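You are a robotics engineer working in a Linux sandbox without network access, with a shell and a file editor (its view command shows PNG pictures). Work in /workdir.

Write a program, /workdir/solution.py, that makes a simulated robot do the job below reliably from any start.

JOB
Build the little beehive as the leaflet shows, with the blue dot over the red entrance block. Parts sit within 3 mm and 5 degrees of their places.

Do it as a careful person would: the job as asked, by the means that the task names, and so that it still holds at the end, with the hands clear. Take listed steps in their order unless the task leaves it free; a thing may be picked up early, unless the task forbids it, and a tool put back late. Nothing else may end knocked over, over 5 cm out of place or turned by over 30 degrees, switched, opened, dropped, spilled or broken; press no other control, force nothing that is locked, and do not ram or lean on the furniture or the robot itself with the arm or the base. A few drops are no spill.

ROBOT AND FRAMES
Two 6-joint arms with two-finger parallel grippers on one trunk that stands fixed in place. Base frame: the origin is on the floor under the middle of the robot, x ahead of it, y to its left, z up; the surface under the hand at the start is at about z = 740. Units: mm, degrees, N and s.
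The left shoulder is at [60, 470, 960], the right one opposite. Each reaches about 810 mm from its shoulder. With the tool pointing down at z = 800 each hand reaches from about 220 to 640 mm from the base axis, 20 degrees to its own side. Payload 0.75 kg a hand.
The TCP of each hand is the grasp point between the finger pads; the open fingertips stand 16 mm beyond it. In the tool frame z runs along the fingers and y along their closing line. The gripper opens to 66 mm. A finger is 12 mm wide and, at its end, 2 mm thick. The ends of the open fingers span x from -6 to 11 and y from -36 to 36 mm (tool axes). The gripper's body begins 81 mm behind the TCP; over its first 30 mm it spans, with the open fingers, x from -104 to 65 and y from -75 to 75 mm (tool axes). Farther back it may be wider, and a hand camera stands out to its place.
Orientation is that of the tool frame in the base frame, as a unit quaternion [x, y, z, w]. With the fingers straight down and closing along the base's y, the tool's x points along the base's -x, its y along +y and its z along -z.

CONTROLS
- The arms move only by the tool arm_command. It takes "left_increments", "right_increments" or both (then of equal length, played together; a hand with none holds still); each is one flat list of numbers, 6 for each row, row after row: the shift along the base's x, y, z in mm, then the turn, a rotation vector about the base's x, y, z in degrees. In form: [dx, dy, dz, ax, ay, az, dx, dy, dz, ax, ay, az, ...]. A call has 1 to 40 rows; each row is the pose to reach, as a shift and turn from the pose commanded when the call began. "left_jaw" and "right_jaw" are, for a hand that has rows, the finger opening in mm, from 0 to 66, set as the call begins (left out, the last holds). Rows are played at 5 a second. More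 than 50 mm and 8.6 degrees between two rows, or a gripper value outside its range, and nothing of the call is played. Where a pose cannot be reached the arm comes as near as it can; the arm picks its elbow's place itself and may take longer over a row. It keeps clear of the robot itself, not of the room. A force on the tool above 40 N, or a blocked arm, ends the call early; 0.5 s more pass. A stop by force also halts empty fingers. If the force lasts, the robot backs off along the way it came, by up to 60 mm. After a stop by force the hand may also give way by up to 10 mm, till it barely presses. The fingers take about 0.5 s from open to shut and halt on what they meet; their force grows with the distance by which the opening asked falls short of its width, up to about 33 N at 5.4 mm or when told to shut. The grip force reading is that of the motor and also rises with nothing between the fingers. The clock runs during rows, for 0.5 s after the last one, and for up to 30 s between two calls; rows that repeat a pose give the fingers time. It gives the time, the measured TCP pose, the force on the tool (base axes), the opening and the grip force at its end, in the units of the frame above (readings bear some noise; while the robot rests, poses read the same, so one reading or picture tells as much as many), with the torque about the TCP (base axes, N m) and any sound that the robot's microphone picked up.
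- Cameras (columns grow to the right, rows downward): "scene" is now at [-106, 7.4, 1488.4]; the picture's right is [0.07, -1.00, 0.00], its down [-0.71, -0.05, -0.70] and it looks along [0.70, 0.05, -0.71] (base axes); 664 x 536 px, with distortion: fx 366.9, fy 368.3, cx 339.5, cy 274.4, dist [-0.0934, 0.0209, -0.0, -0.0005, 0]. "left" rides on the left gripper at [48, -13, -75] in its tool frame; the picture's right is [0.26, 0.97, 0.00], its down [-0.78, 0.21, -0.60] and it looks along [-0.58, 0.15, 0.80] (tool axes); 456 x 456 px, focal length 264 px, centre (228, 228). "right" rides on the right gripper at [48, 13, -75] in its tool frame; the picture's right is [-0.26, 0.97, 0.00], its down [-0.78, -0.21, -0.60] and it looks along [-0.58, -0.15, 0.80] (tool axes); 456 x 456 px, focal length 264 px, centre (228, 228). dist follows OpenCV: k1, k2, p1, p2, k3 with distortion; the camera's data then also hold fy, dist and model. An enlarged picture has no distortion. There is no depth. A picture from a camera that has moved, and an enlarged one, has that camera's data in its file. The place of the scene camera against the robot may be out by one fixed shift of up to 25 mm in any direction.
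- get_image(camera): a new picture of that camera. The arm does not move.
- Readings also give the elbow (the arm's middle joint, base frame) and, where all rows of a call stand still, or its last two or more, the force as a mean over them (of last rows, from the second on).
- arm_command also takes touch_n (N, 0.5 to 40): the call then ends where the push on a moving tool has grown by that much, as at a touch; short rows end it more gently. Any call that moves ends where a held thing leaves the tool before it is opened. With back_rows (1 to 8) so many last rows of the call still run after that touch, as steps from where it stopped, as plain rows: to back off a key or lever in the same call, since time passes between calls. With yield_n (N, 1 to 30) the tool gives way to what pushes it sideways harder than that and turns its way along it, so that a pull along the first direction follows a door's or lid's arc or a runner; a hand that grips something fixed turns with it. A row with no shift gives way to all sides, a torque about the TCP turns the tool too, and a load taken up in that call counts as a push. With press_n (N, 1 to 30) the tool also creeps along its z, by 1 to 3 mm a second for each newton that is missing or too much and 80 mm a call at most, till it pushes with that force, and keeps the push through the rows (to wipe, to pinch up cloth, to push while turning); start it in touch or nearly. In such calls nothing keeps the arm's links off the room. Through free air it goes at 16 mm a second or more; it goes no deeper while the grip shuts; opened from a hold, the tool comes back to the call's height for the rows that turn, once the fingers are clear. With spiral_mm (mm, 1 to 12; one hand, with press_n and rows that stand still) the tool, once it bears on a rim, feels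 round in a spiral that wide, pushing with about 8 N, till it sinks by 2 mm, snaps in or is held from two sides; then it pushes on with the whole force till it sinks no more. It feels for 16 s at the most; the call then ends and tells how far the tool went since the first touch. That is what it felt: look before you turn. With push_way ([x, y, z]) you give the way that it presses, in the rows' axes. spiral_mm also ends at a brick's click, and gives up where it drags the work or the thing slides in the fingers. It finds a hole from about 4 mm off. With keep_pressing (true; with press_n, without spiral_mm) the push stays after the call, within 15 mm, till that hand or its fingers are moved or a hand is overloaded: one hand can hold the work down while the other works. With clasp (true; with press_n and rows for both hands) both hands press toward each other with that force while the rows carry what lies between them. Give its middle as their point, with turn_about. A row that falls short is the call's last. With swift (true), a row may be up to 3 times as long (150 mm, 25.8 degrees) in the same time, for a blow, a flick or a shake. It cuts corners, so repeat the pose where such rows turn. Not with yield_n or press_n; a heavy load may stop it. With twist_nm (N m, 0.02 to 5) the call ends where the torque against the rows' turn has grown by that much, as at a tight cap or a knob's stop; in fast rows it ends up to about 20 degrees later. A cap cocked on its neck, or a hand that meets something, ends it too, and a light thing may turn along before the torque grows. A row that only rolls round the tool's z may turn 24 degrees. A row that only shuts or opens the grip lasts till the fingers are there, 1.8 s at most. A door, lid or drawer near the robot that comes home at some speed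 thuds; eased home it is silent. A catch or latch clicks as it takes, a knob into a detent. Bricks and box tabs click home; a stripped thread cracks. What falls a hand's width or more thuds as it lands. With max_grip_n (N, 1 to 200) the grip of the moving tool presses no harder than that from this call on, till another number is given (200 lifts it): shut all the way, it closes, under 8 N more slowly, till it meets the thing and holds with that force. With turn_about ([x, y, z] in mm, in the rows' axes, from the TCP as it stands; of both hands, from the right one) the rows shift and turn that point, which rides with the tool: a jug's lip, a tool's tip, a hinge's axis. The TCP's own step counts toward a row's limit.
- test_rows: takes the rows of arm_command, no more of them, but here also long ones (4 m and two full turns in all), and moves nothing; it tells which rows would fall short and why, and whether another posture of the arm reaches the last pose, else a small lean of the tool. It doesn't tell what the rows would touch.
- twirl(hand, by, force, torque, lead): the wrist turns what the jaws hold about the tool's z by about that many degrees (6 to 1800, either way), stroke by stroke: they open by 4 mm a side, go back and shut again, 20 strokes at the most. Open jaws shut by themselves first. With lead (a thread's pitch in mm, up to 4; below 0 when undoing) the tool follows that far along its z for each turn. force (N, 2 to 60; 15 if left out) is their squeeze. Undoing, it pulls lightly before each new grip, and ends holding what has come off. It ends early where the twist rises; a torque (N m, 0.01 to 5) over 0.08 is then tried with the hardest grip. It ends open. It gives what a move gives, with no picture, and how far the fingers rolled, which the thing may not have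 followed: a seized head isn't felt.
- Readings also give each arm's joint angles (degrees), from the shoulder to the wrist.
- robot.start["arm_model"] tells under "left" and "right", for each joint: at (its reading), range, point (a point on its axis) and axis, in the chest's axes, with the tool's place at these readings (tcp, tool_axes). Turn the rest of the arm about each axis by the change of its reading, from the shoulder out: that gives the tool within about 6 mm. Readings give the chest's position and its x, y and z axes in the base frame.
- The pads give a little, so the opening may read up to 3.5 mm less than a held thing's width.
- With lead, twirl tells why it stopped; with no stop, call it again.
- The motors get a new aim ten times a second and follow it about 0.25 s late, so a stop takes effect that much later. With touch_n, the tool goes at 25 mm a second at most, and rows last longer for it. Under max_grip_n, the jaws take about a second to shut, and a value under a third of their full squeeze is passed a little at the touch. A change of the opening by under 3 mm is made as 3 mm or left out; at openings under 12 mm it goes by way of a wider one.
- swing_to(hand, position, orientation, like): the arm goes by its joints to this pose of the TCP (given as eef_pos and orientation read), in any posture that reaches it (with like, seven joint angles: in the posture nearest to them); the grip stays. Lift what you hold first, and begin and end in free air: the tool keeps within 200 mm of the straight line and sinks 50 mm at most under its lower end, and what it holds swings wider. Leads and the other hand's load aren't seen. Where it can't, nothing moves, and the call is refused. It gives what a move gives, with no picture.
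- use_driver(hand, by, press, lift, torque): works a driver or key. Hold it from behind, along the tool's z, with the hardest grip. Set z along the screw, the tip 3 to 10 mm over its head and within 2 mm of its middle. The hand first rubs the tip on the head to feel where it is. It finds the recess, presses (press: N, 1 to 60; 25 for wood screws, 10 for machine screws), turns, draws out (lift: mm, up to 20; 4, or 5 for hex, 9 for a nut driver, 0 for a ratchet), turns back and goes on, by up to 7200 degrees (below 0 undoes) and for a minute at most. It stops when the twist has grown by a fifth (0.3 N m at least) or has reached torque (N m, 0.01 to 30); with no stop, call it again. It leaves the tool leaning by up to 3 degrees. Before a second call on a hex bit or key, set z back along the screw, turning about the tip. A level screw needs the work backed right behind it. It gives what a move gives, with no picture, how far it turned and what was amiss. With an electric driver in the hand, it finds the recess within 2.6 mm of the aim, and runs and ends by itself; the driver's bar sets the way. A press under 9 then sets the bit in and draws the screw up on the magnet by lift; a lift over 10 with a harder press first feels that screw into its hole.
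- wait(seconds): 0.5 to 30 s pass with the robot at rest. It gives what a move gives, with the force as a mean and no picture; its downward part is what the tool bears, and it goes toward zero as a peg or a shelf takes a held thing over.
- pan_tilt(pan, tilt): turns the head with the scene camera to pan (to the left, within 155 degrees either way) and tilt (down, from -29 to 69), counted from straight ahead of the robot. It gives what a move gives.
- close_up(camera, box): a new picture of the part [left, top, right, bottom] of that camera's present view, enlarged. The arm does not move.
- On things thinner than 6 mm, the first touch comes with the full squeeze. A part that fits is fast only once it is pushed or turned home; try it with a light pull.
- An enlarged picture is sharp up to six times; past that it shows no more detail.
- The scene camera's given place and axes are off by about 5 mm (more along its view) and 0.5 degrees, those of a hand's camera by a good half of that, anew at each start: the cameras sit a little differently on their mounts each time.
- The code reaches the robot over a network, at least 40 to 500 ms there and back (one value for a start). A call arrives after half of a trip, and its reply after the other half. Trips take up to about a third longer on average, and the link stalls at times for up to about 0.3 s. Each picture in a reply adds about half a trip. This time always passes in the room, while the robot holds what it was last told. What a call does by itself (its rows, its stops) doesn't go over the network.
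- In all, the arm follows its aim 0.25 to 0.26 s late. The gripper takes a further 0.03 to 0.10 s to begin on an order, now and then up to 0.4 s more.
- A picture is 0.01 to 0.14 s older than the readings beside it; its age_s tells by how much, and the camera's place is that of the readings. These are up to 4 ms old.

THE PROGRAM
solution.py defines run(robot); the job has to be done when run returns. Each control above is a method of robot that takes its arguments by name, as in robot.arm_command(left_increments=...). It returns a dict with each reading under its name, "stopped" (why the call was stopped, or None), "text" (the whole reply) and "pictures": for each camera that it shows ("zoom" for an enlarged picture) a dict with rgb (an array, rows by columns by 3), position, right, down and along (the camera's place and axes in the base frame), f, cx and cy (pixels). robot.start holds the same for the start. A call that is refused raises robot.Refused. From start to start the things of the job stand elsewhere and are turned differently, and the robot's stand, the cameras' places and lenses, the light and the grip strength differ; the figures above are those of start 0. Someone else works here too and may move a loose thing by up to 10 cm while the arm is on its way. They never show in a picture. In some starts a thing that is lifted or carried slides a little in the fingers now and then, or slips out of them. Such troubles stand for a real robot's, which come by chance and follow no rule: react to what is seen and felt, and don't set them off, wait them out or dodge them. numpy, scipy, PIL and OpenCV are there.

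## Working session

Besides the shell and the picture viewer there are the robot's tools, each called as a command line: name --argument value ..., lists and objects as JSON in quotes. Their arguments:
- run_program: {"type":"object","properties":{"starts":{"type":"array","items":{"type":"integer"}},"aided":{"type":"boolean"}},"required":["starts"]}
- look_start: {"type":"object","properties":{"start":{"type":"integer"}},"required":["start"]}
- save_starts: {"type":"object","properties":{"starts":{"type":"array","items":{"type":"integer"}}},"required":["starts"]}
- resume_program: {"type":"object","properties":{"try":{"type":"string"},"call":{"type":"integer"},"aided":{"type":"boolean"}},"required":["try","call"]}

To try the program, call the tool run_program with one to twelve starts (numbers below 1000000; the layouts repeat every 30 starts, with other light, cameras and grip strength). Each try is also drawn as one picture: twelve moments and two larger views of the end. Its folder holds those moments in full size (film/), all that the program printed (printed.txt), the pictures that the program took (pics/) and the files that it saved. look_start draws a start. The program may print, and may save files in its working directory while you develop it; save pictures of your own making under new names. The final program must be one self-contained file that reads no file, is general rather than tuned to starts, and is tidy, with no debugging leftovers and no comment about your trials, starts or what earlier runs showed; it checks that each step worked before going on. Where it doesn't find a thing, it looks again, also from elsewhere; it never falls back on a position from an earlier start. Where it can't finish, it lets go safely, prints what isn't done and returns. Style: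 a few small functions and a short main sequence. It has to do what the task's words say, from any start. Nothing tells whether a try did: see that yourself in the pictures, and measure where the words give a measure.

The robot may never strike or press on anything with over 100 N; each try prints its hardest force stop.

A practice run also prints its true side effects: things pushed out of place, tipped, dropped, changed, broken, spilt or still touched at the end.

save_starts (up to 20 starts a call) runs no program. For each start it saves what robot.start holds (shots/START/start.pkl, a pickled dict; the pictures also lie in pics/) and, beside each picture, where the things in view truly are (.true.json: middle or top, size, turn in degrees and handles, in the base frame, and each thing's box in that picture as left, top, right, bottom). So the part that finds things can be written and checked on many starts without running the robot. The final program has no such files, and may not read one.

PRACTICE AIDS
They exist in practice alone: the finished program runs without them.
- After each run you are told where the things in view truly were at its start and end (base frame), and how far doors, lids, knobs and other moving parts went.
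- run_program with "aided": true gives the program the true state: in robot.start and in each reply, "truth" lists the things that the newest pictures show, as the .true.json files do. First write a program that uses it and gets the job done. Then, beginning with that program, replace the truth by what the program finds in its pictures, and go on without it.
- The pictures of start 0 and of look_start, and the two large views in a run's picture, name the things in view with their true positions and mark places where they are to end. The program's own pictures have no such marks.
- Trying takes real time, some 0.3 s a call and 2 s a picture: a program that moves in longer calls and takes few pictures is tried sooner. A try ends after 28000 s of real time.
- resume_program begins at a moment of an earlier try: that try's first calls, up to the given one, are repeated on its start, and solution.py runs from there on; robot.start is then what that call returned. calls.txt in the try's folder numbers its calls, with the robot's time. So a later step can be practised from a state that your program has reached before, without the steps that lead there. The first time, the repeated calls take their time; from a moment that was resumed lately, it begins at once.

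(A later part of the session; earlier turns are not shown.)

```bash
cd /workdir && cat src/a_geom.py src/b_shape.py src/c_world.py src/d_vision.py
```

```text
"""Builds the little beehive.

Every part has a solid model whose edges are fitted to the pictures of the three cameras. One filter
keeps the places of the parts together with the errors of the arms and cameras. Grasps, hand-overs
and paths are planned in that model, and a part is steered home by its fitted place against the hive.
"""
from collections import namedtuple
from contextlib import suppress
from functools import cache
from itertools import combinations, islice, permutations, product
from operator import attrgetter

import cv2
import numpy as np
from scipy.linalg import block_diag
from scipy.spatial import ConvexHull
from scipy.spatial.transform import Rotation

inv, norm = np.linalg.inv, np.linalg.norm
RNG = np.random.default_rng(0)
TABLE_Z = 740.0


class Trouble(Exception):
    """A step did not work out."""


class Missing(Exception):
    """A thing is nowhere to be seen."""


# ---------------------------------------------------------------- poses (4 x 4, mm and degrees)

def pose(shift=(0, 0, 0), turn=(0, 0, 0)):
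    T = np.eye(4)
    T[:3, :3] = cv2.Rodrigues(np.radians(np.asarray(turn, float)))[0]
    T[:3, 3] = shift
    return T


def move(x=0, y=0, z=0):
    return pose((x, y, z))


def rx(angle):
    return pose(turn=(angle, 0, 0))


def ry(angle):
    return pose(turn=(0, angle, 0))


def rz(angle):
    return pose(turn=(0, 0, angle))


def apply(T, points):
    return np.asarray(points, float) @ T[:3, :3].T + T[:3, 3]


def twist(T):
    """Shift and rotation vector of a pose."""
    return np.r_[T[:3, 3], Rotation.from_matrix(T[:3, :3]).as_rotvec(degrees=True)]


def adjoint(T):
    """Turns a small motion in the frame T into the same motion in the outer frame."""
    A = np.zeros((6, 6))
    A[:3, :3] = A[3:, 3:] = T[:3, :3]
    A[:3, 3:] = np.radians(np.cross(T[:3, 3], T[:3, :3].T).T)
    return A


def apart(A, B, distance, angle):
    """How far two poses are apart, in units of this distance or this angle, whichever gives more."""
    t = twist(inv(A) @ B)
    return max(norm(t[:3]) / distance, norm(t[3:]) / angle)


def between(A, B, share):
    t = twist(inv(A) @ B) * share
    return A @ pose(t[:3], t[3:])


def eased(length):
    """Shares of a way of this many steps, with a gentle start and end."""
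    t = np.linspace(0, 1, int(1.4 * length) + 2)[1:]
    return t - 0.06 * np.sin(2 * np.pi * t)


def unit(v):
    return v / np.maximum(norm(v, axis=-1, keepdims=True), 1e-9)


def random_turns(count, spread=None):
    """Poses that only turn: any way, or by about this many degrees about each axis."""
    turns = np.tile(np.eye(4), (count, 1, 1))
    quaternions = RNG.standard_normal((count, 4)) + (0, 0, 0, 115 / spread if spread else 0)
    turns[:, :3, :3] = Rotation.from_quat(quaternions).as_matrix()
    return turns


def tool(point, heading, tilt):
    """A hand that points down, has its camera toward `heading` and leans its fingers that way by `tilt`."""
    return move(*point) @ rz(heading) @ ry(-tilt) @ rx(180)


# ---------------------------------------------------------------- solid models

TABLE, WOOD, WHITE, RED, BLUE, GREEN, GREY, COMB, ROBOT = range(9)
COLOURS = np.log([(136, 108, 86), (233, 185, 132), (228, 216, 204), (187, 76, 66), (75, 113, 165),
                  (105, 135, 110), (113, 108, 102), (205, 165, 60), (69, 68, 69)])


class Shape:
    """A union of convex solids, each given as (material, corner points)."""

    def __init__(self, solids):
        faces, ends, sides, count = [], [], [], 0
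        for _, points in solids:
            planes = ConvexHull(points).equations
            on = np.abs(points @ planes[:, :3].T + planes[:, 3]) < 1e-3
            first = np.unique(on, axis=1, return_index=True)[1]
            planes, on = planes[first], on[:, first]
            faces.append(planes)
            for i, j in combinations(range(len(points)), 2):
                if (on[i] & on[j]).sum() == 2:
                    ends.append((count + i, count + j))
                    sides.append(planes[on[i] & on[j], :3])
            count += len(points)
        most = max(map(len, faces))
        self.planes = np.array([np.resize(f, (most, 4)) for f in faces], np.float32)
        self.materials = np.array([m for m, _ in solids])
        self.centres = np.array([(p.min(0) + p.max(0)) / 2 for _, p in solids])
        self.radii = np.array([norm(p.max(0) - p.min(0)) / 2 for _, p in solids])
        self.corners, self.ends = np.vstack([p for _, p in solids]), np.array(ends)
        self.edges, self.sides = self.corners[self.ends], np.array(sides)
        self.low, self.high = self.corners.min(0), self.corners.max(0)
        self.middle, self.radius = (self.low + self.high) / 2, norm(self.high - self.low) / 2
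        self.points = np.vstack([self.corners, self.outline(np.clip(self.radius / 10, 4, 10))[0]])

    def cast(self, origin, rays):
        """Distance, surface normal and material where each ray first meets the shape."""
        distance, normal = np.full(len(rays), np.inf), np.zeros((len(rays), 3))
        material = np.zeros(len(rays), int)
        centres = self.centres - origin
        ray, solid = np.nonzero((rays @ centres.T) ** 2 > (centres ** 2).sum(1) - self.radii ** 2)
        planes = self.planes[solid]
        slope = np.einsum('nfk,nk->nf', planes[..., :3], rays[ray].astype(np.float32)) + 1e-9
        t = -(self.planes[..., :3] @ origin + self.planes[..., 3])[solid] / slope
        enter = np.where(slope < 0, t, -np.inf)
        near = enter.max(1)
        hit = np.flatnonzero((near < np.where(slope > 0, t, np.inf).min(1)) & (near > 0))
        hit = hit[np.argsort(-near[hit])]
        distance[ray[hit]] = near[hit]
        normal[ray[hit]] = planes[hit, enter[hit].argmax(1), :3]
        material[ray[hit]] = self.materials[solid[hit]]
        return distance, normal, material

    def clearance(self, points):
        """A lower bound for the distance of each point from the shape."""
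        flat = self.planes.reshape(-1, 4)
        heights = points.astype(np.float32) @ flat[:, :3].T + flat[:, 3]
        return heights.reshape(len(points), *self.planes.shape[:2]).max(2).min(1)

    def outline(self, step):
        """Points along all edges, and the edge that each lies on."""
        counts = np.ceil(norm(self.edges[:, 1] - self.edges[:, 0], axis=1) / step).astype(int)
        edge = np.repeat(np.arange(len(counts)), counts)
        share = (np.arange(len(edge)) - np.repeat(np.cumsum(counts) - counts, counts) + 0.5) / counts[edge]
        start, end = self.edges[edge, 0], self.edges[edge, 1]
        return start + share[:, None] * (end - start), edge


def cuboid(material, xs, ys, zs):
    """A single number stands for the span from minus to plus that number."""
    spans = [(-s, s) if np.isscalar(s) else s for s in (xs, ys, zs)]
    return material, np.array(list(product(*spans)), float)


def prism(material, axis, span, profile):
    """A profile in the other two axes, drawn out over a span along the given axis."""
    return material, np.array([np.insert(np.array(p, float), axis, s) for s in span for p in profile])


def tapered(material, x, y, zs, inset, rise):
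    """A cuboid that narrows by `inset` over the lowest `rise` of its height."""
    rings = [(x - inset, y - inset, zs[0]), (x, y, zs[0] + rise), (x, y, zs[1])]
    return material, np.array([(i * a, j * b, z) for a, b, z in rings for i in (-1, 1) for j in (-1, 1)], float)


def mirrored(axis, *solids):
    flip = np.where(np.arange(3) == axis, -1, 1)
    return list(solids) + [(material, points * flip) for material, points in solids]


def circle(radius, count, height=0):
    return [(radius * np.cos(a), height + radius * np.sin(a)) for a in np.arange(count) * 2 * np.pi / count]


def corner_guide(axis, at, span):
    return prism(GREY, 1 - axis, span, [(at, 23.6), (at + 3.9, 23.6), (at + 3.9, 51.7), (at, 45.8)])


def tooth(x):
    end = min(x + 2.8, 46.5)
    return prism(WOOD, 1, (50.1, 57.8), [(x - 2.8, 84.2), (end, 84.2), (x - 2.8, 87.5), (end, 87.5), (x, 92)])


FINGER = [(ROBOT, np.array([*product((-1.5, 8.4), (0, 1.65), [16]), (19.5, 6.05, -41.4), (20.7, 25.4, -42.4),
                            (-26.9, 6.76, -58.4), (-16.4, 27, -58.4)]))]
KNUCKLE = [cuboid(ROBOT, (-30, 28), (5, 27), (-62, -45)), cuboid(ROBOT, (-26, 23), (7, 32), (-81, -62))]

SHAPES = {name: Shape(solids) for name, solids in {
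    'floor': [cuboid(WOOD, 116, (-95, 74), (12, 23.6)), cuboid(WOOD, 107, (50.1, 65), (23.6, 39.3)),
              *[prism(WOOD, 0, (-30, 30), [(y - 2.3, 23.6), (y + 2.3, 23.6), (y, 26.5)]) for y in (-68, -47)],
              *mirrored(0, cuboid(WOOD, (31, 107), (-65, -50.1), (23.6, 39.3)),
                        cuboid(WOOD, (95.1, 107), 50.1, (23.6, 39.3)),
                        *mirrored(1, corner_guide(0, 107.6, (41, 65.3)), corner_guide(1, 65.6, (83, 107.3))))],
    'block': [cuboid(RED, 30, 7.5, (8, 15.5)), *mirrored(0, cuboid(RED, (10, 30), 7.5, (0, 8)))],
    'box': [*mirrored(0, cuboid(WHITE, (95, 107), 57.8, (0, 110))), prism(BLUE, 1, (-65.4, -65), circle(21.7, 12, 45.3)),
            *mirrored(1, cuboid(WHITE, 107, (57.8, 65), (0, 110)), cuboid(WOOD, (-95, 46.5), (50.1, 57.8), (0, 84.2)),
                      cuboid(WOOD, (53.5, 95), (50.1, 57.8), (0, 84.2)), *map(tooth, range(-94, 47, 28)))],
    'screen': [tapered(GREY, 2.5, 57, (19, 123), 2, 5), tapered(GREY, 2.5, 49.1, (0, 20), 2, 5),
               cuboid(WHITE, 2.6, 45.2, (28, 108))],
    'feeder': [*mirrored(0, cuboid(BLUE, (15, 18), 48, (3.5, 114))), *mirrored(1, cuboid(BLUE, 15, (45, 48), (3.5, 114))),
               cuboid(BLUE, 15, 2, (3.5, 114)), tapered(BLUE, 18, 48, (0, 4.5), 3, 3.5)],
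    'frame': [cuboid(WOOD, 10, 56.5, (79, 87.2)), cuboid(WOOD, 3.8, 12.8, (87.2, 102)), tapered(WOOD, 6, 46, (0, 7), 2, 4),
              *mirrored(1, cuboid(WOOD, 6, (40, 46), (7, 79))), cuboid(COMB, 1, 40, (7, 79))],
    'board': [cuboid(WOOD, 107, 65, (5, 9.6)), cuboid(WOOD, 80, 40, (0, 5)), prism(WOOD, 2, (9.6, 28), circle(12.1, 12))],
    'roof': [cuboid(GREEN, 122.5, 8.5, (56, 76)),
             prism(WOOD, 0, (-115.7, 115.7), [(-73.5, 0), (73.5, 0), (73.5, 28), (0, 56), (-73.5, 28)]),
             *mirrored(1, prism(GREEN, 0, (-122.5, 122.5), [(0, 61), (83, 28.8), (81.8, 25.6), (0, 57.3)]))],
    'rack': [cuboid(GREY, 120, 60, (0, 12)), *[cuboid(GREY, (x + 7, x + 33), 60, (12, 30)) for x in range(-100, 21, 40)],
             *[cuboid(GREY, span, 60, (12, 30)) for span in ((-120, -107), (67, 96.5), (103.5, 120))]],
    'leaflet': [prism(WHITE, 0, (-210, 210), [(-96, 0), (39, 265), (96, 0)])],
    'trunk': [cuboid(ROBOT, (-210, 120), (-1060, 120), (-167, -127))],
    'shoulder': [cuboid(ROBOT, 70, 70, (-127, -45)), cuboid(ROBOT, 25, 50, (-45, 20))],
    'upper arm': [cuboid(ROBOT, 22, 48, (-25, 70)), cuboid(ROBOT, 16, 24, (70, 270)), cuboid(ROBOT, (-20, 82), 46, (270, 322))],
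    'forearm': [cuboid(ROBOT, (-15, 75), 46, 20), cuboid(ROBOT, (75, 198), 22, 17)],
    'cuff': [cuboid(ROBOT, (-102, 13), 27, 21), cuboid(ROBOT, (-102, -42), 22, (21, 37))],
    'wrist': [cuboid(ROBOT, (-12, 72), 26, (-18, 38))],
    'palm': [cuboid(ROBOT, (-28, 26), 75, (-104, -81)), cuboid(ROBOT, (-70, 28), 32, (-130, -100)),
             cuboid(ROBOT, (-112, -62), 25, (-150, -88)), cuboid(ROBOT, (40, 65), 26, (-94, -70))],
    'finger+': FINGER, 'finger-': mirrored(1, *FINGER)[1:], 'knuckle+': KNUCKLE, 'knuckle-': mirrored(1, *KNUCKLE)[2:],
}.items()}


def bounds(solids):
    """Middle, axes and half size of the cuboid round each of a list of (shape, pose)."""
    poses = np.array([T for _, T in solids]).reshape(-1, 4, 4)[:, :3]
    middle, high = np.array([(shape.middle, shape.high) for shape, _ in solids]).reshape(-1, 2, 3).swapaxes(0, 1)
    return np.einsum('nij,nj->ni', poses[..., :3], middle) + poses[..., 3], poses[..., :3], high - middle


def room(these, those, enough=30.0):
    """The least distance between two lists of (shape, pose), or `enough` where it is more."""
    (p, P, g), (q, Q, h), least = bounds(these), bounds(those), enough
    overlap, offset = np.abs(P.swapaxes(1, 2)[:, None] @ Q), q - p[:, None]
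    gaps = np.maximum(np.abs(np.einsum('nmk,nki->nmi', offset, P)) - np.einsum('nmij,mj->nmi', overlap, h) - g[:, None],
                      np.abs(np.einsum('nmk,mkj->nmj', offset, Q)) - np.einsum('nmij,ni->nmj', overlap, g) - h).max(2)
    for i, j in np.argwhere(gaps < enough):
        for (first, A), (second, B) in permutations((these[i], those[j])) if gaps[i, j] < max(least, 0) else ():
            points = apply(inv(B) @ A, first.points)
            near = (np.abs(points - second.middle) < second.high - second.middle + max(least, 0)).all(1)
            least = min(least, second.clearance(points[near]).min()) if near.any() else least
    return least


def headroom(these):
    """The height of the lowest corner of a list of (shape, pose) over the table."""
    return min(apply(T, shape.corners)[:, 2].min() for shape, T in these) - TABLE_Z


def leeway(these, those, enough):
    """Like `room`, with the table among the others."""
    return min(headroom(these), room(these, those, enough))


def cast(solids, origin, rays):
    """Distance, normal and material of what each ray meets first in a list of (shape, pose), else of the table."""
    distance = (TABLE_Z - 3 - origin[2]) / np.minimum(rays[:, 2], -1e-3)
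    normal, material = np.tile([0., 0., 1.], (len(rays), 1)), np.full(len(rays), TABLE)
    for shape, T in solids:
        centre = apply(T, shape.middle) - origin
        if ((rays @ centre) ** 2 > centre @ centre - shape.radius ** 2).any():
            d, n, m = shape.cast(apply(inv(T), origin), rays @ T[:3, :3])
            nearer = d < distance
            distance[nearer], normal[nearer], material[nearer] = d[nearer], n[nearer] @ T[:3, :3].T, m[nearer]
    return distance, normal, material


# ---------------------------------------------------------------- what is believed about the room

class Body:
    """Something with a pose, fixed to a parent body or to the room."""

    def __init__(self, name, local, parent):
        self.name, self.shape, self.local, self.parent, self.slot = name, SHAPES.get(name), local, parent, None
        self.lost = self.fell = False

    @property
    def pose(self):
        return self.local if self.parent is None else self.parent.pose @ self.local

    @property
    def middle(self):
        return apply(self.pose, self.shape.middle)

    def rides_on(self, other):
        return self is other or (self.parent is not None and self.parent.rides_on(other))


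def solids_of(bodies):
    return [(body.shape, body.pose) for body in bodies]


class World:
    """All bodies, and one covariance over the six coordinates of each body whose place is uncertain."""

    def __init__(self):
        self.solids, self.unsure, self.covariance, self.table = [], [], np.zeros((0, 0)), None

    def add(self, name, local=np.eye(4), parent=None, spread=None):
        body = Body(name, local, parent)
        if body.shape:
            self.solids.append(body)
        if spread is not None:
            body.slot = slice(len(self.covariance), len(self.covariance) + 6)
            self.covariance = block_diag(self.covariance, np.diag(np.square(spread)))
            self.unsure.append(body)
        return body

    def riders(self, body):
        return [b for b in self.solids if b.rides_on(body)]

    def others(self, *bodies):
        """Shape and pose of all that rides on none of these bodies."""
        return solids_of(b for b in self.solids if not any(map(b.rides_on, bodies)))

    def loosen(self, body, spread, frame=None):
        """Allow for a motion of the body; the spread is meant in `frame`, else upright about its middle."""
        A = adjoint(inv(body.pose) @ (move(*body.middle) if frame is None else frame))
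        self.covariance[body.slot, body.slot] += A @ np.diag(np.square(spread)) @ A.T

    def put(self, body, T, parent=None):
        """Give the body a new place and forget what was known about the old one."""
        body.parent, body.local = parent, T if parent is None else inv(parent.pose) @ T
        self.covariance[body.slot] = self.covariance[:, body.slot] = 0

    def fade(self, body, kept, spread):
        """Keep only a share of a body's small error, and let a new one of this spread take its place."""
        body.local = between(np.eye(4), body.local, kept)
        self.covariance[body.slot] *= kept
        self.covariance[:, body.slot] *= kept
        self.loosen(body, np.sqrt(1 - kept ** 2) * np.array(spread), body.pose)

    def motion(self, body):
        """How the body moves in the room with each uncertain coordinate."""
        M = np.zeros((6, len(self.covariance)))
        for link in self.unsure:
            if body.rides_on(link):
                M[:, link.slot] = adjoint(link.pose)
        return M

    def state(self):
        return [b.local for b in self.unsure], self.covariance.copy()

    def restore(self, state, shift=0):
        self.covariance = state[1].copy()
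        for body, local, c in zip(self.unsure, state[0], (shift + np.zeros(len(state[1]))).reshape(-1, 6)):
            body.local = local @ pose(c[:3], c[3:])


# ---------------------------------------------------------------- fitting models to pictures

class View:
    """A picture together with the camera body that took it."""

    def __init__(self, picture, camera):
        self.rgb, self.camera, self.f = picture['rgb'], camera, picture['f']
        self.centre = np.array([picture['cx'], picture['cy']]) - 0.5
        self.size = np.array(self.rgb.shape[1::-1])
        self.smooth = cv2.GaussianBlur(self.rgb.astype(np.float32) + 20, (0, 0), 0.7)
        self.gradients = {}

    def project(self, points):
        p = apply(inv(self.camera.pose), points)
        depth = np.maximum(p[..., 2], 1)
        return self.centre + self.f * p[..., :2] / depth[..., None], depth

    def rays(self, pixels):
        return unit(np.c_[(pixels - self.centre) / self.f, np.ones(len(pixels))]) @ self.camera.pose[:3, :3].T

    def shows(self, pixels, margin=4):
        return ((pixels > margin) & (pixels < self.size - 1 - margin)).all(-1)

    def gradient(self, scale):
        """Steps of colour to the right and downward at this scale, and their squared size in all and in hue."""
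        if scale not in self.gradients:
            image = cv2.GaussianBlur(np.log(self.rgb.astype(np.float32) + 20), (0, 0), scale)
            gx, gy = (cv2.Sobel(image, -1, k, 1 - k, scale=0.3 * scale) for k in (1, 0))
            ones = np.ones(3, np.float32)
            whole, grey = (gx ** 2 + gy ** 2) @ ones, ((gx @ ones) ** 2 + (gy @ ones) ** 2) / 3
            self.gradients = {scale: (gx, gy, whole, whole - 0.97 * grey)}
        return self.gradients[scale]


def lookup(image, pixels):
    flat = pixels.reshape(len(pixels), -1, 2).astype(np.float32)
    values = cv2.remap(image, flat, None, cv2.INTER_LINEAR, borderMode=cv2.BORDER_REPLICATE)
    return values.reshape(pixels.shape[:-1] + image.shape[2:])


class Edges:
    """Points on those edges of a body that a view should show, with the change of colour across them."""

    def __init__(self, world, view, body):
        self.view, self.body = view, body
        T, eye, shape = body.pose, view.camera.pose[:3, 3], body.shape
        step = np.clip(7 * norm(body.middle - eye) / view.f, 1.5, 8)
        local, edge = shape.outline(step)
        pixels, depth = view.project(apply(T, local))
        facing = np.einsum('nsk,nk->ns', shape.sides[edge], unit(apply(inv(T), eye) - local))
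        crease = np.einsum('nk,nk->n', shape.sides[edge, 0], shape.sides[edge, 1]) < 0.8
        keep = view.shows(pixels) & (depth > 20) & (facing.max(1) > 0) & (crease | (facing.min(1) < 0))
        local, edge, pixels, depth = local[keep], edge[keep], pixels[keep], depth[keep]
        ahead = local + 0.1 * unit(shape.edges[edge, 1] - shape.edges[edge, 0])
        along = view.project(apply(T, ahead))[0] - pixels
        across = unit(along) @ [[0, 1], [-1, 0]]
        offsets = np.array([0, -1.5, 1.5, -4, 4])[:, None, None]
        rays = view.rays((pixels + offsets * across).reshape(-1, 2))
        distance, normal, material = (a.reshape(5, len(local), *a.shape[1:]) for a in cast(world.others(), eye, rays))
        reach = norm(apply(T, local) - eye, axis=1)
        hidden = distance[0] < reach - 0.7
        if shape.materials[0] != ROBOT:
            hidden |= ((material == ROBOT) & (distance < reach - 4)).any(0)
        flat = (material[1] == material[2]) & ((normal[1] * normal[2]).sum(1) > 0.95)
        keep = ~hidden & ~flat & (norm(along, axis=1) > 0.03 * view.f / depth)
        change = COLOURS[material[2]] - COLOURS[material[1]]
        lit = np.where(change.mean(1) > 0, normal[2, :, 2], normal[1, :, 2]) > 0.6
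        sure = lit & (np.abs(change.mean(1)) > 0.4)
        hue = change - change.mean(1, keepdims=True)
        tinted = norm(hue, axis=1) > 0.36 + 0.1 * np.abs(change.mean(1))
        change = np.where(tinted[:, None], hue, change * sure[:, None])
        self.local, self.edge, self.across = local[keep], edge[keep], across[keep]
        self.change = unit(change[keep]).astype(np.float32)
        self.plain, self.tinted = ~(sure | tinted)[keep], tinted[keep]
        self.faint, self.beside = (material[1] == material[2])[keep], material[3:, keep]
        self.scale, self.weak = view.f / depth[keep], np.select([self.faint, self.tinted], [0.05, 0.12], 0.2)

    def __len__(self):
        return len(self.local)

    def pixels(self):
        return self.view.project(apply(self.body.pose, self.local))[0]

    def slopes(self, world, root):
        """How the pixels move with each column of `root`, a motion of the uncertain coordinates."""
        camera, points = self.view.camera.pose, apply(self.body.pose, self.local)
        p = apply(inv(camera), points)
        shifting = (np.eye(2, 3) - (p[:, :2] / p[:, 2:])[..., None] * [0, 0, 1]) @ camera[:3, :3].T
        shifting *= self.view.f / p[:, 2, None, None]
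        turning = np.radians(np.cross(points[:, None], shifting))
        return np.dstack([shifting, turning]) @ ((world.motion(self.body) - world.motion(self.view.camera)) @ root)

    def strength(self, steps, index=slice(None)):
        """How well steps of colour (point, ..., 3) across the edges agree with the expected ones."""
        spread = (slice(None),) + (None,) * (steps.ndim - 2)
        signed = np.einsum('n...k,nk->n...', steps, self.change[index])
        return np.where(self.plain[index][spread], np.sqrt(np.einsum('...k,...k', steps, steps)), signed)

    def measure(self, reach):
        """Offset of the most likely edge in the picture from each point, and how clear that edge is."""
        offsets = np.arange(-reach - 2, reach + 2.1, 0.5)
        line = self.pixels()[:, None] + offsets[:, None] * self.across[:, None]
        along = (self.across @ [[0, 1], [-1, 0]])[:, None]
        profile = sum(lookup(self.view.smooth, line + k * along) for k in (-2, 0, 2)) / 3
        s = self.strength((profile[:, 4:] - profile[:, :-4]) / profile.mean(1, keepdims=True))
        peak = (s[:, 1:-1] >= s[:, :-2]) & (s[:, 1:-1] > s[:, 2:])
        clear = np.maximum(s[:, 1:-1], 0) ** 2
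        clear = peak * clear / (clear + self.weak[:, None] ** 2)
        best = (clear * np.exp(-0.7 * (offsets[3:-3] / reach) ** 2)).argmax(1)
        row = np.arange(len(best))
        a, b, c = s[row, best], s[row, best + 1], s[row, best + 2]
        fine = np.clip((c - a) / (2 * (2 * b - a - c) + 1e-9), -0.5, 0.5)
        return offsets[3:-3][best] + 0.5 * fine, clear[row, best]


def agreement(e, index, offsets, stride):
    """How well the picture shows each edge point at each pixel offset, from 0 to 1."""
    where = e.pixels()[index, None, None] + offsets
    gx, gy, whole, hue = (lookup(image, where) for image in e.view.gradient(max(1.0, 0.55 * stride)))
    across = e.across[index, None, None].astype(np.float32)
    s = np.maximum(e.strength(gx * across[..., :1] + gy * across[..., 1:], index), 0)
    share = s ** 2 / (np.where(e.tinted[index, None, None], hue, whole) + (1.25 * e.weak[index, None, None]) ** 2)
    return np.where(e.view.shows(where, 1), share ** 2, 0.1) * np.where(e.plain[index], 0.6, 1)[:, None, None]


def search(world, edges, root, count=280, half=20):
    """Coarse fit: a swarm of guesses, in units of the columns of `root`, climbs to the best agreement."""
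    shares = np.sqrt([len(e) for e in edges])
    grid = np.stack(np.meshgrid(*[np.arange(-half, half + 1)] * 2), -1)
    maps, slopes, weights = [], [], []
    for e, share in zip(edges, shares / shares.sum()):
        index = RNG.permutation(len(e))[:int(share * count) + 1]
        J = e.slopes(world, root)[index]
        stride = np.clip(np.round(2.8 * np.median(norm(J, axis=2).max(1)) / half), 1, 9)
        maps.append(agreement(e, index, grid * stride, stride))
        slopes.append(J / stride)
        weights.append(np.full(len(index), share / len(index)))
    maps, J, weights = np.vstack(maps).astype(np.float32), np.vstack(slopes), np.hstack(weights)
    squares, ways = np.linalg.eigh(np.einsum('npi,npj->ij', J, J, optimize=True) / len(J))
    telling = squares >= min(0.25, squares[-1])
    sizes, ways = np.sqrt(squares[telling]), ways.T[telling]
    J = (J @ ways.T).transpose(1, 2, 0).astype(np.float32)
    size = 2 * half + 1

    def score(guesses, field):
        u, v = (np.clip(guesses.astype(np.float32) @ j + half + 0.5, 0, size - 1).astype(np.int32) for j in J)
        return field[np.arange(len(maps)) * size ** 2 + v * size + u] @ weights - 0.006 * (guesses ** 2).sum(1)

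    swarm = np.linspace(0, 1, 3000)[:, None] ** 0.2 * 1.3 * RNG.standard_normal((3000, len(sizes)))
    for width, kept in ((3, 60), (2, 30), (1, 12), (0.5, 4)):
        widened = cv2.dilate(maps.reshape(-1, size), np.ones((3, 3) if width > 1 else (1, 1)))
        field = cv2.GaussianBlur(widened, (0, 0), 0.6 * width).ravel()
        values = score(swarm, field)
        order = np.argsort(-values)[:kept]
        swarm, values = swarm[order], values[order]
        stride = 1 / np.sqrt(len(sizes) * (sizes / width) ** 2 + 9)
        for _ in range(8):
            tries = swarm[:, None] + RNG.standard_normal((kept, 480 // kept, len(sizes))) * stride
            scores = score(tries.reshape(-1, len(sizes)), field).reshape(kept, -1)
            better = scores.max(1) > values
            swarm[better], values[better] = tries[better, scores.argmax(1)[better]], scores.max(1)[better]
    return swarm[values.argmax()] @ ways


def refine(world, edges, root, away, reach):
    """One robust least-squares step onto the picture's edges, and the stiffness of the result."""
    offset, clear = np.hstack([e.measure(reach) for e in edges])
    J = np.vstack([np.einsum('np,npk->nk', e.across, e.slopes(world, root)) for e in edges])
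    noise = np.hstack([np.hypot(0.4, 0.25 * e.scale) for e in edges])
    crowd = np.hstack([1 + np.bincount(e.edge)[e.edge] / 2 for e in edges])
    step = np.zeros(len(away))
    for width in (reach / 2, reach / 4, 0, 0):
        miss = (offset - J @ step) / np.maximum(width, 1.5 * noise)
        weight = clear / (1 + miss ** 2) ** 2 / noise ** 2 / crowd
        stiffness = J.T @ (J * weight[:, None]) + np.eye(len(away))
        step = np.linalg.solve(stiffness, J.T @ (weight * offset) - away)
    return step, stiffness


def edges_of(world, views, bodies):
    found = [Edges(world, view, body) for view in views for body in bodies]
    return [e for e in found if len(e) >= 8]


def support(edges):
    """The share of the edge points that the pictures bear out: of all, or of those across x or y if that is less."""
    borne, total = np.array([10., 10., 0.]), np.array([10., 10., 3.])
    for e in edges:
        (offset, clear), ends = e.measure(3), e.body.shape.edges[e.edge]
        weights = np.where(e.faint, 0.3, 1) * (np.abs(unit(ends[:, 1] - ends[:, 0])) < (0.7, 0.7, np.inf)).T
        borne += weights @ (clear * np.exp(-0.5 * (offset / np.hypot(0.9, 0.45 * e.scale)) ** 2))
        total += weights.sum(1)
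    return min(borne / total * (1.12, 1.12, 1))


def fit(world, views, bodies):
    """Move all that is uncertain so that these bodies match the views. Gives their support."""
    state = world.state()
    variances, ways = np.linalg.eigh(world.covariance)
    root = (ways * np.sqrt(np.abs(variances)))[:, variances > 1e-7]
    away, stiffness = np.zeros(root.shape[1]), np.eye(root.shape[1])
    edges = edges_of(world, views, bodies)
    for scale in (1, 0.3):
        if edges:
            away += scale * search(world, edges, scale * root)
            world.restore(state, root @ away)
            edges = edges_of(world, views, bodies)
    for reach in (7, 5, 3) if edges else ():
        step, stiffness = refine(world, edges, root, away, reach)
        away += step
        world.restore(state, root @ away)
    world.covariance = root @ inv(stiffness) @ root.T
    return support(edges)
```

```bash
cd /workdir && cat src/e_arm.py src/f_find.py
```

```text
# ---------------------------------------------------------------- cameras and arms

class Camera:
    def __init__(self, robot, name, body):
        self.robot, self.name, self.body = robot, name, body
        self.whole = View(robot.start['pictures'][name], body)
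        self.bend = np.array(robot.start['pictures'][name].get('dist', (0, 0))[:2])

    def view(self, points=None, margin=0):
        """A new picture, enlarged to these points; None where they lie outside of it."""
        whole, middle, share = self.whole, self.whole.size / 2, 1
        if points is not None:
            pixels, depth = whole.project(points)
            r2 = np.minimum(((pixels - whole.centre) ** 2).sum(1, keepdims=True) / whole.f ** 2, 2)
            pixels = whole.centre + (pixels - whole.centre) * (1 + self.bend[0] * r2 + self.bend[1] * r2 ** 2)
            seen = whole.shows(pixels) & (depth > 20)
            if not seen.any():
                return None
            rim = (margin * whole.f / depth)[seen, None]
            low, high = (pixels[seen] - rim).min(0), (pixels[seen] + rim).max(0)
            middle, share = (low + high) / 2, np.clip(((high - low) / whole.size).max(), 1 / 6, 1)
        size = np.round(share * whole.size)
        corner = np.clip(np.round(middle - size / 2), 0, whole.size - size)
        reply = self.robot.close_up(camera=self.name, box=[int(n) for n in (*corner, *corner + size)])
        return View(reply['pictures']['zoom'], self.body)


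Link = namedtuple('Link', 'name mount axis limits error')
LINKS = [Link('shoulder', move(), (0, 0, 1), (-150, 150), 1.0), Link('upper arm', move(), (0, 1, 0), (-70, 66), 0.6),
         Link('forearm', move(60, 0, 300) @ ry(-90), (0, 1, 0), (28, 160), 0.7),
         Link('cuff', move(300), (1, 0, 0), (-150, 150), 2.5), Link('wrist', move(), (0, 1, 0), (15, 121), 1.8),
         Link('palm', move(199.8) @ ry(90), (0, 0, 1), (-172, 172), 2.8)]
AXES, LIMITS = np.array([k.axis for k in LINKS]), np.array([k.limits for k in LINKS])
CAMERA_MOUNTS = {'left': pose((48.58, -12.22, -74.89), (-31.136, -23.987, 72.418)),
                 'right': pose((47.95, 13.60, -74.32), (-25.702, -33.395, 100.821))}
WIDE = 66


def link_poses(base, angles):
    poses = [base]
    for link, turn in zip(LINKS, AXES * angles[:, None]):
        poses.append(poses[-1] @ link.mount @ pose(turn=turn))
    return poses[1:]


def angles_for(base, T):
    """The joint angles that give the tool this pose, or each of these poses; the arm is stretched where it is too far."""
    T = inv(base) @ T
    x, y, z = (T[..., :3, 3] - 199.8 * T[..., :3, 2]).T
    span, upper = np.sqrt(x * x + y * y + z * z), np.hypot(60, 300)
    heading, slope = np.arctan2(y, x), np.arcsin(z / span)
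    rise, fall = (np.arccos(np.minimum(1, (a * a + span * span - b * b) / (2 * a * span)))
                  for a, b in ((upper, 300), (300, upper)))
    second = np.arctan2(300, 60) - slope - rise
    M = (Rotation.from_euler('zy', np.transpose([-heading, slope - fall])).as_matrix() @ T[..., :3, :3]).T
    hand = np.arctan2(M[2, 1], -M[2, 2]), np.arccos(np.clip(M[2, 0], -1, 1)), np.arctan2(M[1, 0], -M[0, 0])
    return np.degrees([heading, second, np.pi / 2 - second - slope + fall, *hand]).T


def fingers_at(T, opening):
    return [(SHAPES[name + side], T @ move(y=sign * opening / 2))
            for name in ('finger', 'knuckle') for side, sign in (('+', 1), ('-', -1))]


class Reach:
    """An arm's geometry as it is now believed to be, for trying out postures."""

    def __init__(self, arm):
        self.arm, self.base, self.rest_error = arm, arm.base.pose, arm.hand.local
        self.errors = np.array([twist(inv(link.mount @ pose(turn=turn)) @ body.local)[3:] @ link.axis
                                for link, body, turn in zip(LINKS, arm.links, AXES * arm.angles[:, None])])

    def angles(self, T):
        return angles_for(self.base, T @ inv(self.rest_error)) - self.errors

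    def pose(self, angles):
        return link_poses(self.base, angles + self.errors)[-1] @ self.rest_error

    def limbs(self, angles):
        return [(SHAPES[k.name], T) for k, T in zip(LINKS, link_poses(self.base, angles + self.errors))][2:]

    def solids(self, angles):
        T, load = self.pose(angles), self.arm.load
        return self.limbs(angles) + fingers_at(T, self.arm.opening) + ([(load.shape, T @ load.local)] if load else [])

    def strain(self, *poses):
        """How awkward it is to go through these tool poses; infinite where the arm cannot."""
        angles = np.array([self.angles(T) for T in poses])
        spare = np.minimum(angles - LIMITS[:, 0], LIMITS[:, 1] - angles).min(0)
        possible = (spare.min(-1) >= 0) & (np.ptp(angles, axis=0).max(-1) <= 70)
        return 2.5 * np.where(possible, np.exp(-spare / (10, 5, 14, 15, 9, 5)).sum(-1), np.inf)


class Arm:
    """One arm. Its joint angles are always meant as the motors read them."""

    def __init__(self, robot, world, name, stand):
        self.robot, self.world, self.name, self.side = robot, world, name, 1 if name == 'left' else -1
        self.nominal = move(60, 470 * self.side, 960)
        self.base = world.add('base', self.nominal, stand, (4, 4, 2.5, 0.3, 0.3, 0))
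        self.links = []
        for link in LINKS:
            parent = self.links[-1] if self.links else self.base
            self.links.append(world.add(link.name, link.mount, parent, np.r_[0, 0, 0, link.axis] * link.error))
        self.hand = world.add('hand', parent=self.links[-1], spread=np.zeros(6))
        self.fingers = [world.add(name, parent=self.hand) for name in ('finger+', 'finger-', 'knuckle+', 'knuckle-')]
        self.camera = Camera(robot, name, world.add('eye', CAMERA_MOUNTS[name], self.hand, (2.5, 2.5, 4.5, 0.3, 0.3, 0.3)))
        self.rest = angles_for(self.nominal, tool((290, 520 * self.side, 1090), 180, 0))
        self.angles, self.command = np.zeros(6), self.rest
        self.sag, self.sag_doubt = np.array([0, -1, -0.55, 0, 0, 0]), 1
        self.friction = np.array([0.28, 0.62, 0.27, 0.08, 0.05, 0.3])
        self.load, self.held_width = None, 0
        self.read(robot.start)

    def read(self, reply):
        turn = Rotation.from_quat(reply[self.name + '_orientation']).as_rotvec(degrees=True)
        self.assume(angles_for(self.nominal, pose(reply[self.name + '_eef_pos'], turn)))
        self.opening = reply[self.name + '_opening']
        for finger, (_, T) in zip(self.fingers, fingers_at(np.eye(4), self.opening)):
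            finger.local = T

    def assume(self, angles):
        for link, turn in zip(self.links, AXES * (angles - self.angles)[:, None]):
            link.local = link.local @ pose(turn=turn)
        self.world.fade(self.hand, np.exp(-norm(angles - self.angles) / 30 - 0.03), (0.5, 0.5, 0.5, 0.17, 0.17, 0.17))
        self.angles = angles

    def swing_to_rest(self):
        T = link_poses(self.nominal, self.rest)[-1]
        like = np.insert(self.rest * np.where([1, 0, 0, 1, 0, 1], -self.side, 1), 2, 0)
        self.command = self.rest
        self.read(self.robot.swing_to(hand=self.name, position=T[:3, 3].tolist(), like=like.tolist(),
                                      orientation=Rotation.from_matrix(T[:3, :3]).as_quat().tolist()))

    def send(self, commands, **options):
        for first in range(0, len(commands), 40):
            start, *poses = [link_poses(self.nominal, angles)[-1] for angles in [self.command] + commands[first:first + 40]]
            rows = np.ravel([(*(T - start)[:3, 3], *twist(T @ inv(start))[3:]) for T in poses])
            reply = self.robot.arm_command(**{self.name + '_increments': rows.tolist()}, **options)
            self.read(reply)
            self.command = self.angles + self.sag if reply['stopped'] else commands[first:first + 40][-1]
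            if reply['stopped'] or (self.load and not self.holds()):
                raise Trouble(f'the {self.name} arm: {reply["stopped"] or "its load is gone"}')

    def play(self, path, free=True, **options):
        """Follow a list of joint angles, leading each joint by its sag and its friction, as learnt in free air."""
        start, at, way, commands = self.angles, self.angles, np.zeros(6), []
        for angles in path:
            moves = np.abs(angles - at) > (0.04, 0.05, 0.07, 0.08, 0.08, 0.12)
            way, at = np.where(moves, np.sign(angles - at), way), np.where(moves, angles, at)
            commands.append(angles + self.sag + way * self.friction)
        self.send(commands + commands[-1:], **options)
        self.sag_doubt += 0.08 + norm(self.angles - start) / 12
        if free:
            late, trust = path[-1] - self.angles, 1 / (1 + self.sag_doubt)
            self.friction = np.clip(self.friction + 0.2 * trust * way * late, 0.02, 0.9)
            self.sag, self.sag_doubt = self.sag + (1 - trust) * late, 1 - trust

    def line(self, T, step=10, free=True):
        reach, start = Reach(self), self.hand.pose
        path = [reach.angles(between(start, T, share)) for share in eased(apart(start, T, step, 2))]
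        if np.abs(np.diff([self.angles, *path], axis=0)).max() > 12:
            raise Trouble(f'the {self.name} arm cannot go straight there')
        self.play(path, free)

    def settle(self, T, tolerance=1.1):
        """Go to this tool pose, and again while the arm has come to rest beside it."""
        for slack in (1, 1, 1, 1, *np.linspace(1.1, 1.8, 8)):
            if apart(self.hand.pose, T, tolerance, 0.4 * tolerance) > slack:
                self.line(T, 7)

    def grip(self, jaw):
        self.play([self.angles] * 2, False, **{self.name + '_jaw': float(jaw)})
        self.sag_doubt += 1

    def holds(self):
        return self.opening > self.held_width - 2.5


# ---------------------------------------------------------------- finding things anywhere on the table

CELL = 6
AREA = np.stack(np.meshgrid(np.arange(140, 900, CELL), np.arange(-680, 740, CELL), indexing='ij'), -1)
NOWHERE = move(z=-5000)
LOOKS_LIKE = np.eye(len(COLOURS), dtype=np.float32)
LOOKS_LIKE[[WOOD, WHITE, GREY, GREY, COMB, COMB, COMB], [WHITE, GREY, ROBOT, WHITE, ROBOT, TABLE, WOOD]] = 0.8, *[0.5] * 6
IN_ODD_LIGHT = LOOKS_LIKE.copy()
IN_ODD_LIGHT[[TABLE, WOOD, WHITE, WHITE, WHITE], [WOOD, TABLE, WOOD, RED, COMB]] = 0.6


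def area_pixels(view, height):
    return view.project(np.dstack([AREA, np.full(AREA.shape[:2], TABLE_Z + height)]))[0]


def within(cells, points):
    """Which of the points lie over these cells of the area."""
    i, j = np.clip((points[:, :2] - AREA[0, 0]) / CELL + 1, 0, np.array(cells.shape) + 1).astype(int).T
    return np.pad(cells, 1)[i, j] > 0


def colour_labels(view):
    """For each pixel the material nearest to its colour, judged against the colour of the table."""
    def nearest(colours, table):
        costs = [(colours - c).var(-1) + 0.03 * (colours - c).mean(-1) ** 2 for c in COLOURS - COLOURS[TABLE] + table]
        return np.argmin(costs, axis=0).astype(np.uint8)

    colours, pixels = np.log(view.smooth), area_pixels(view, 0)[15:-30, 30:-20]
    samples, table = lookup(colours, pixels)[view.shows(pixels)], COLOURS[TABLE]
    for _ in range(4):
        table = np.median(np.vstack([samples[nearest(samples, table) == TABLE], table]), axis=0)
    return nearest(colours, table)


def table_top(view, labels):
    """Which cells of the area lie within the outline of the table."""
    pixels = area_pixels(view, 0)
    bare = np.uint8((lookup(np.float32(labels == TABLE), pixels) > 0.5) & view.shows(pixels))
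    _, patches, stats, _ = cv2.connectedComponentsWithStats(cv2.morphologyEx(bare, cv2.MORPH_OPEN, np.ones((5, 5))))
    cells = cv2.findNonZero(np.uint8((patches > 0) & (stats[patches, cv2.CC_STAT_AREA] > 300)))
    return np.zeros_like(bare) if cells is None else cv2.fillConvexPoly(np.zeros_like(bare), cv2.convexHull(cells), 1)


def safe_ground(top, bodies):
    """The cells between these bodies, and those close to them that lie well within the table's outline."""
    cells = (np.vstack([apply(body.pose, body.shape.corners) for body in bodies])[:, 1::-1] - AREA[0, 0, ::-1]) / CELL
    inside = cv2.fillConvexPoly(np.zeros_like(top), cv2.convexHull(cells.astype(np.int32)), 1)
    return inside | cv2.dilate(inside, np.ones((17, 17))) & cv2.erode(top, np.ones((7, 7)))


def likely_spots(world, view, labels, body, count=5):
    """Places where a patch of the body's colour and size shows that no other body accounts for."""
    likeness = LOOKS_LIKE[[b.shape.materials[0] for b in world.riders(body)]].max(0)
    pixels = area_pixels(view, body.shape.middle[2])
    mask = lookup(likeness[labels], pixels) * view.shows(pixels) * table_top(view, labels)
    mask[mask > 0] *= cast(world.others(), view.camera.pose[:3, 3], view.rays(pixels[mask > 0]))[2] == TABLE
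    size = body.shape.radius / CELL
    heat = cv2.GaussianBlur(mask, (0, 0), 0.4 * size) - 0.7 * cv2.GaussianBlur(mask, (0, 0), 0.8 * size)
    least = max(0.02, 0.3 * heat.max())
    for _ in range(count):
        if heat.max() > least:
            spot = AREA[np.unravel_index(heat.argmax(), heat.shape)]
            heat[norm(AREA - spot, axis=2) < 0.8 * body.shape.radius] = 0
            yield spot


def rating(edges, labels, offsets=np.zeros((1, 1, 2)), stride=1):
    """How well the picture shows these edges and the colours beside them, at each pixel offset."""
    count = sum(map(len, edges))
    every, scores = slice(None, None, 1 + count * offsets.size // 300000), [np.zeros((1, *offsets.shape[:2]))]
    for e in edges:
        scores.append(agreement(e, every, offsets, stride))
        for side, material in zip((-4, 4), e.beside):
            where = (e.pixels() + side * e.across)[every, None, None] + offsets + 0.5
            u, v = np.moveaxis(np.clip(where, 0, e.view.size - 1).astype(int), -1, 0)
            scores[-1] += 0.25 * LOOKS_LIKE[material[every, None, None], labels[v, u]]
    return np.vstack(scores).mean(0) * count / (count + 25)


def slide(world, view, labels, body, T, half=14):
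    """Slide the body over the table from pose T to where it agrees best with the view."""
    world.put(body, T)
    (pixel,), (depth,) = view.project([body.middle])
    stride = np.clip(np.round(0.6 * body.shape.radius * view.f / depth / half), 1, 9)
    grid = stride * np.stack(np.meshgrid(*[np.arange(-half, half + 1)] * 2), -1)
    scores = rating(edges_of(world, [view], world.riders(body)), labels, grid, stride)
    ray, eye = view.rays(pixel + grid.reshape(-1, 2)[[scores.argmax()]])[0], view.camera.pose[:3, 3]
    return scores.max(), move(*eye + ray * (body.middle - eye)[2] / min(ray[2], -0.1) - body.middle) @ T


def fits_from(world, views, body, guesses, spread, merit):
    """Fit the body from each guess. Gives support, pose and state of each fit, those with most support and merit first."""
    start, results = world.state(), []
    for T in guesses:
        world.put(body, T, body.parent)
        world.loosen(body, spread)
        borne = fit(world, views, world.riders(body))
        results.append((borne + merit(), borne, body.pose, world.state()))
        world.restore(start)
    return [result[1:] for result in sorted(results, key=lambda result: -result[0])] + [(0, body.pose, start)]


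def best_fit(world, views, body, guesses, spread, merit=lambda: 0):
    borne, _, state = fits_from(world, views, body, guesses, spread, merit)[0]
    world.restore(state)
    return borne


def locate(world, view, body, stances):
    """Search the whole view for the body, resting on the table in one of these stances. Gives its support."""
    world.put(body, NOWHERE)
    labels = colour_labels(view)
    guesses = [move(*spot, TABLE_Z) @ stance for spot in likely_spots(world, view, labels, body) for stance in stances]
    for kept in (16, 6):
        slid = sorted((slide(world, view, labels, body, T) for T in guesses), key=lambda guess: -guess[0])
        guesses = [T for _, T in slid[:kept]]
    return best_fit(world, [view], body, guesses, (8, 8, 0.1, 0, 0, 5),
                    lambda: 2 * rating(edges_of(world, [view], world.riders(body)), labels).item())


# ---------------------------------------------------------------- finding a part that lies any way up

@cache
def silhouettes(shape):
    """Many directions, and from each the points and materials of a shape that an even bundle of rays meets."""
    grid = shape.radius * np.stack(np.meshgrid(*[np.linspace(-1, 1, 20)] * 2), -1).reshape(-1, 2)
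    turns, points, materials = random_turns(600)[:, :3, :3], [], []
    for R in turns:
        eye = 700 * R[:, 2]
        rays = unit(grid @ R[:, :2].T - eye)
        distance, _, material = shape.cast(shape.middle + eye, rays)
        met = distance.argsort()[:170]
        points.append(eye + rays[met] * np.minimum(distance[met, None], 1000))
        materials.append(material[met])
    return turns[:, :, 2], np.float32(points), np.array(materials)


def explainer(world, view, body):
    """A function that tells for many poses of the body's middle how much of the view's colours only the body explains."""
    (columns, rows), eye = view.size // 4, view.camera.pose[:3, 3]
    grid = 4 * np.stack(np.meshgrid(range(columns), range(rows)), -1).reshape(-1, 2)
    depth, _, expected = cast(world.others(body), eye, view.rays(grid))
    labels, (ways, points, materials) = colour_labels(view)[grid[:, 1], grid[:, 0]], silhouettes(body.shape)
    beyond = (expected == TABLE) & ~within(world.table, eye + depth[:, None] * view.rays(grid))
    gains = (LOOKS_LIKE ** 2)[:, labels] - np.where(beyond, 1, IN_ODD_LIGHT[expected, labels])
    gains[TABLE], distance = 0, norm(body.middle - eye)

    def explained(poses):
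        T = np.float32(inv(view.camera.pose) @ poses)
        side = (np.einsum('nji,nj->ni', T[:, :3, :3], T[:, :3, 3]) @ ways.T).argmin(1)
        p = points[side] @ T[:, :3, :3].transpose(0, 2, 1) + T[:, None, :3, 3]
        pixels = view.centre + view.f * p[..., :2] / np.maximum(p[..., 2:], 1)
        shown = view.shows(pixels)
        cells = shown * ((pixels / 4 + 0.5).astype(int) @ (1, columns))
        gaps = shown * (depth[cells] - norm(p, axis=2))
        afloat = np.clip(np.where(shown, gaps, gaps.max(1, keepdims=True)).min(1) - 15, 0, 500) / 150
        size = np.minimum(distance / norm(T[:, :3, 3], axis=1), 1.4) ** 2 / 100
        return size * (gains[materials[side], cells] * (gaps > 0)).sum(1) - afloat
    return explained


def tumble(score, centre, spread, count=500):
    """Poses about a centre, turned any way, climb to a high score. Gives the best of those that differ."""
    swarm, values, found = random_turns(count), np.full(count, -np.inf), []
    swarm[:, :3, 3] = RNG.normal(centre, spread, (count, 3))
    for step in np.geomspace(40, 2, 45):
        nudges = random_turns(10 * count, step)
        nudges[:, :3, 3] = RNG.normal(0, 0.6 * step, (len(nudges), 3))
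        tries = np.repeat(swarm, 10, axis=0) @ nudges
        scores = score(tries) - 0.01 * (norm(tries[:, :3, 3] - centre, axis=1) / spread) ** 2
        best = scores.reshape(-1, 10).argmax(1) + 10 * np.arange(count)
        better = scores[best] > values
        swarm[better], values[better] = tries[best[better]], scores[best[better]]
    for T in swarm[np.argsort(-values)]:
        if len(found) < 30 and all(apart(T, U, 25, 25) > 1 for U in found):
            found.append(T)
    return found


def locate_fallen(world, views, body, spread, hunches):
    """Search these views for the body about its believed place, and at these poses. Gives its support."""
    def score(poses):
        return sum((explained(poses) / len(views) for explained in explainers), np.zeros(len(poses)))

    def merit():
        gap = leeway([(body.shape, body.pose)], world.others(body), 30)
        return score((body.pose @ middle)[None])[0] - max(gap / 150, -gap / 40)

    explainers, middle = [explainer(world, view, body) for view in views], move(*body.shape.middle)
    guesses = [T @ inv(middle) for T in tumble(score, body.middle, spread)]
    best = [T for _, T, _ in fits_from(world, views, body, hunches + guesses, np.full(6, 9), merit)[:8]]
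    turned = [best[0] @ middle @ pose(turn=turn) @ inv(middle) for turn in Rotation.create_group('O').as_rotvec(degrees=True)]
    return best_fit(world, views, body, hunches + best + turned, np.full(6, 5), merit)
```

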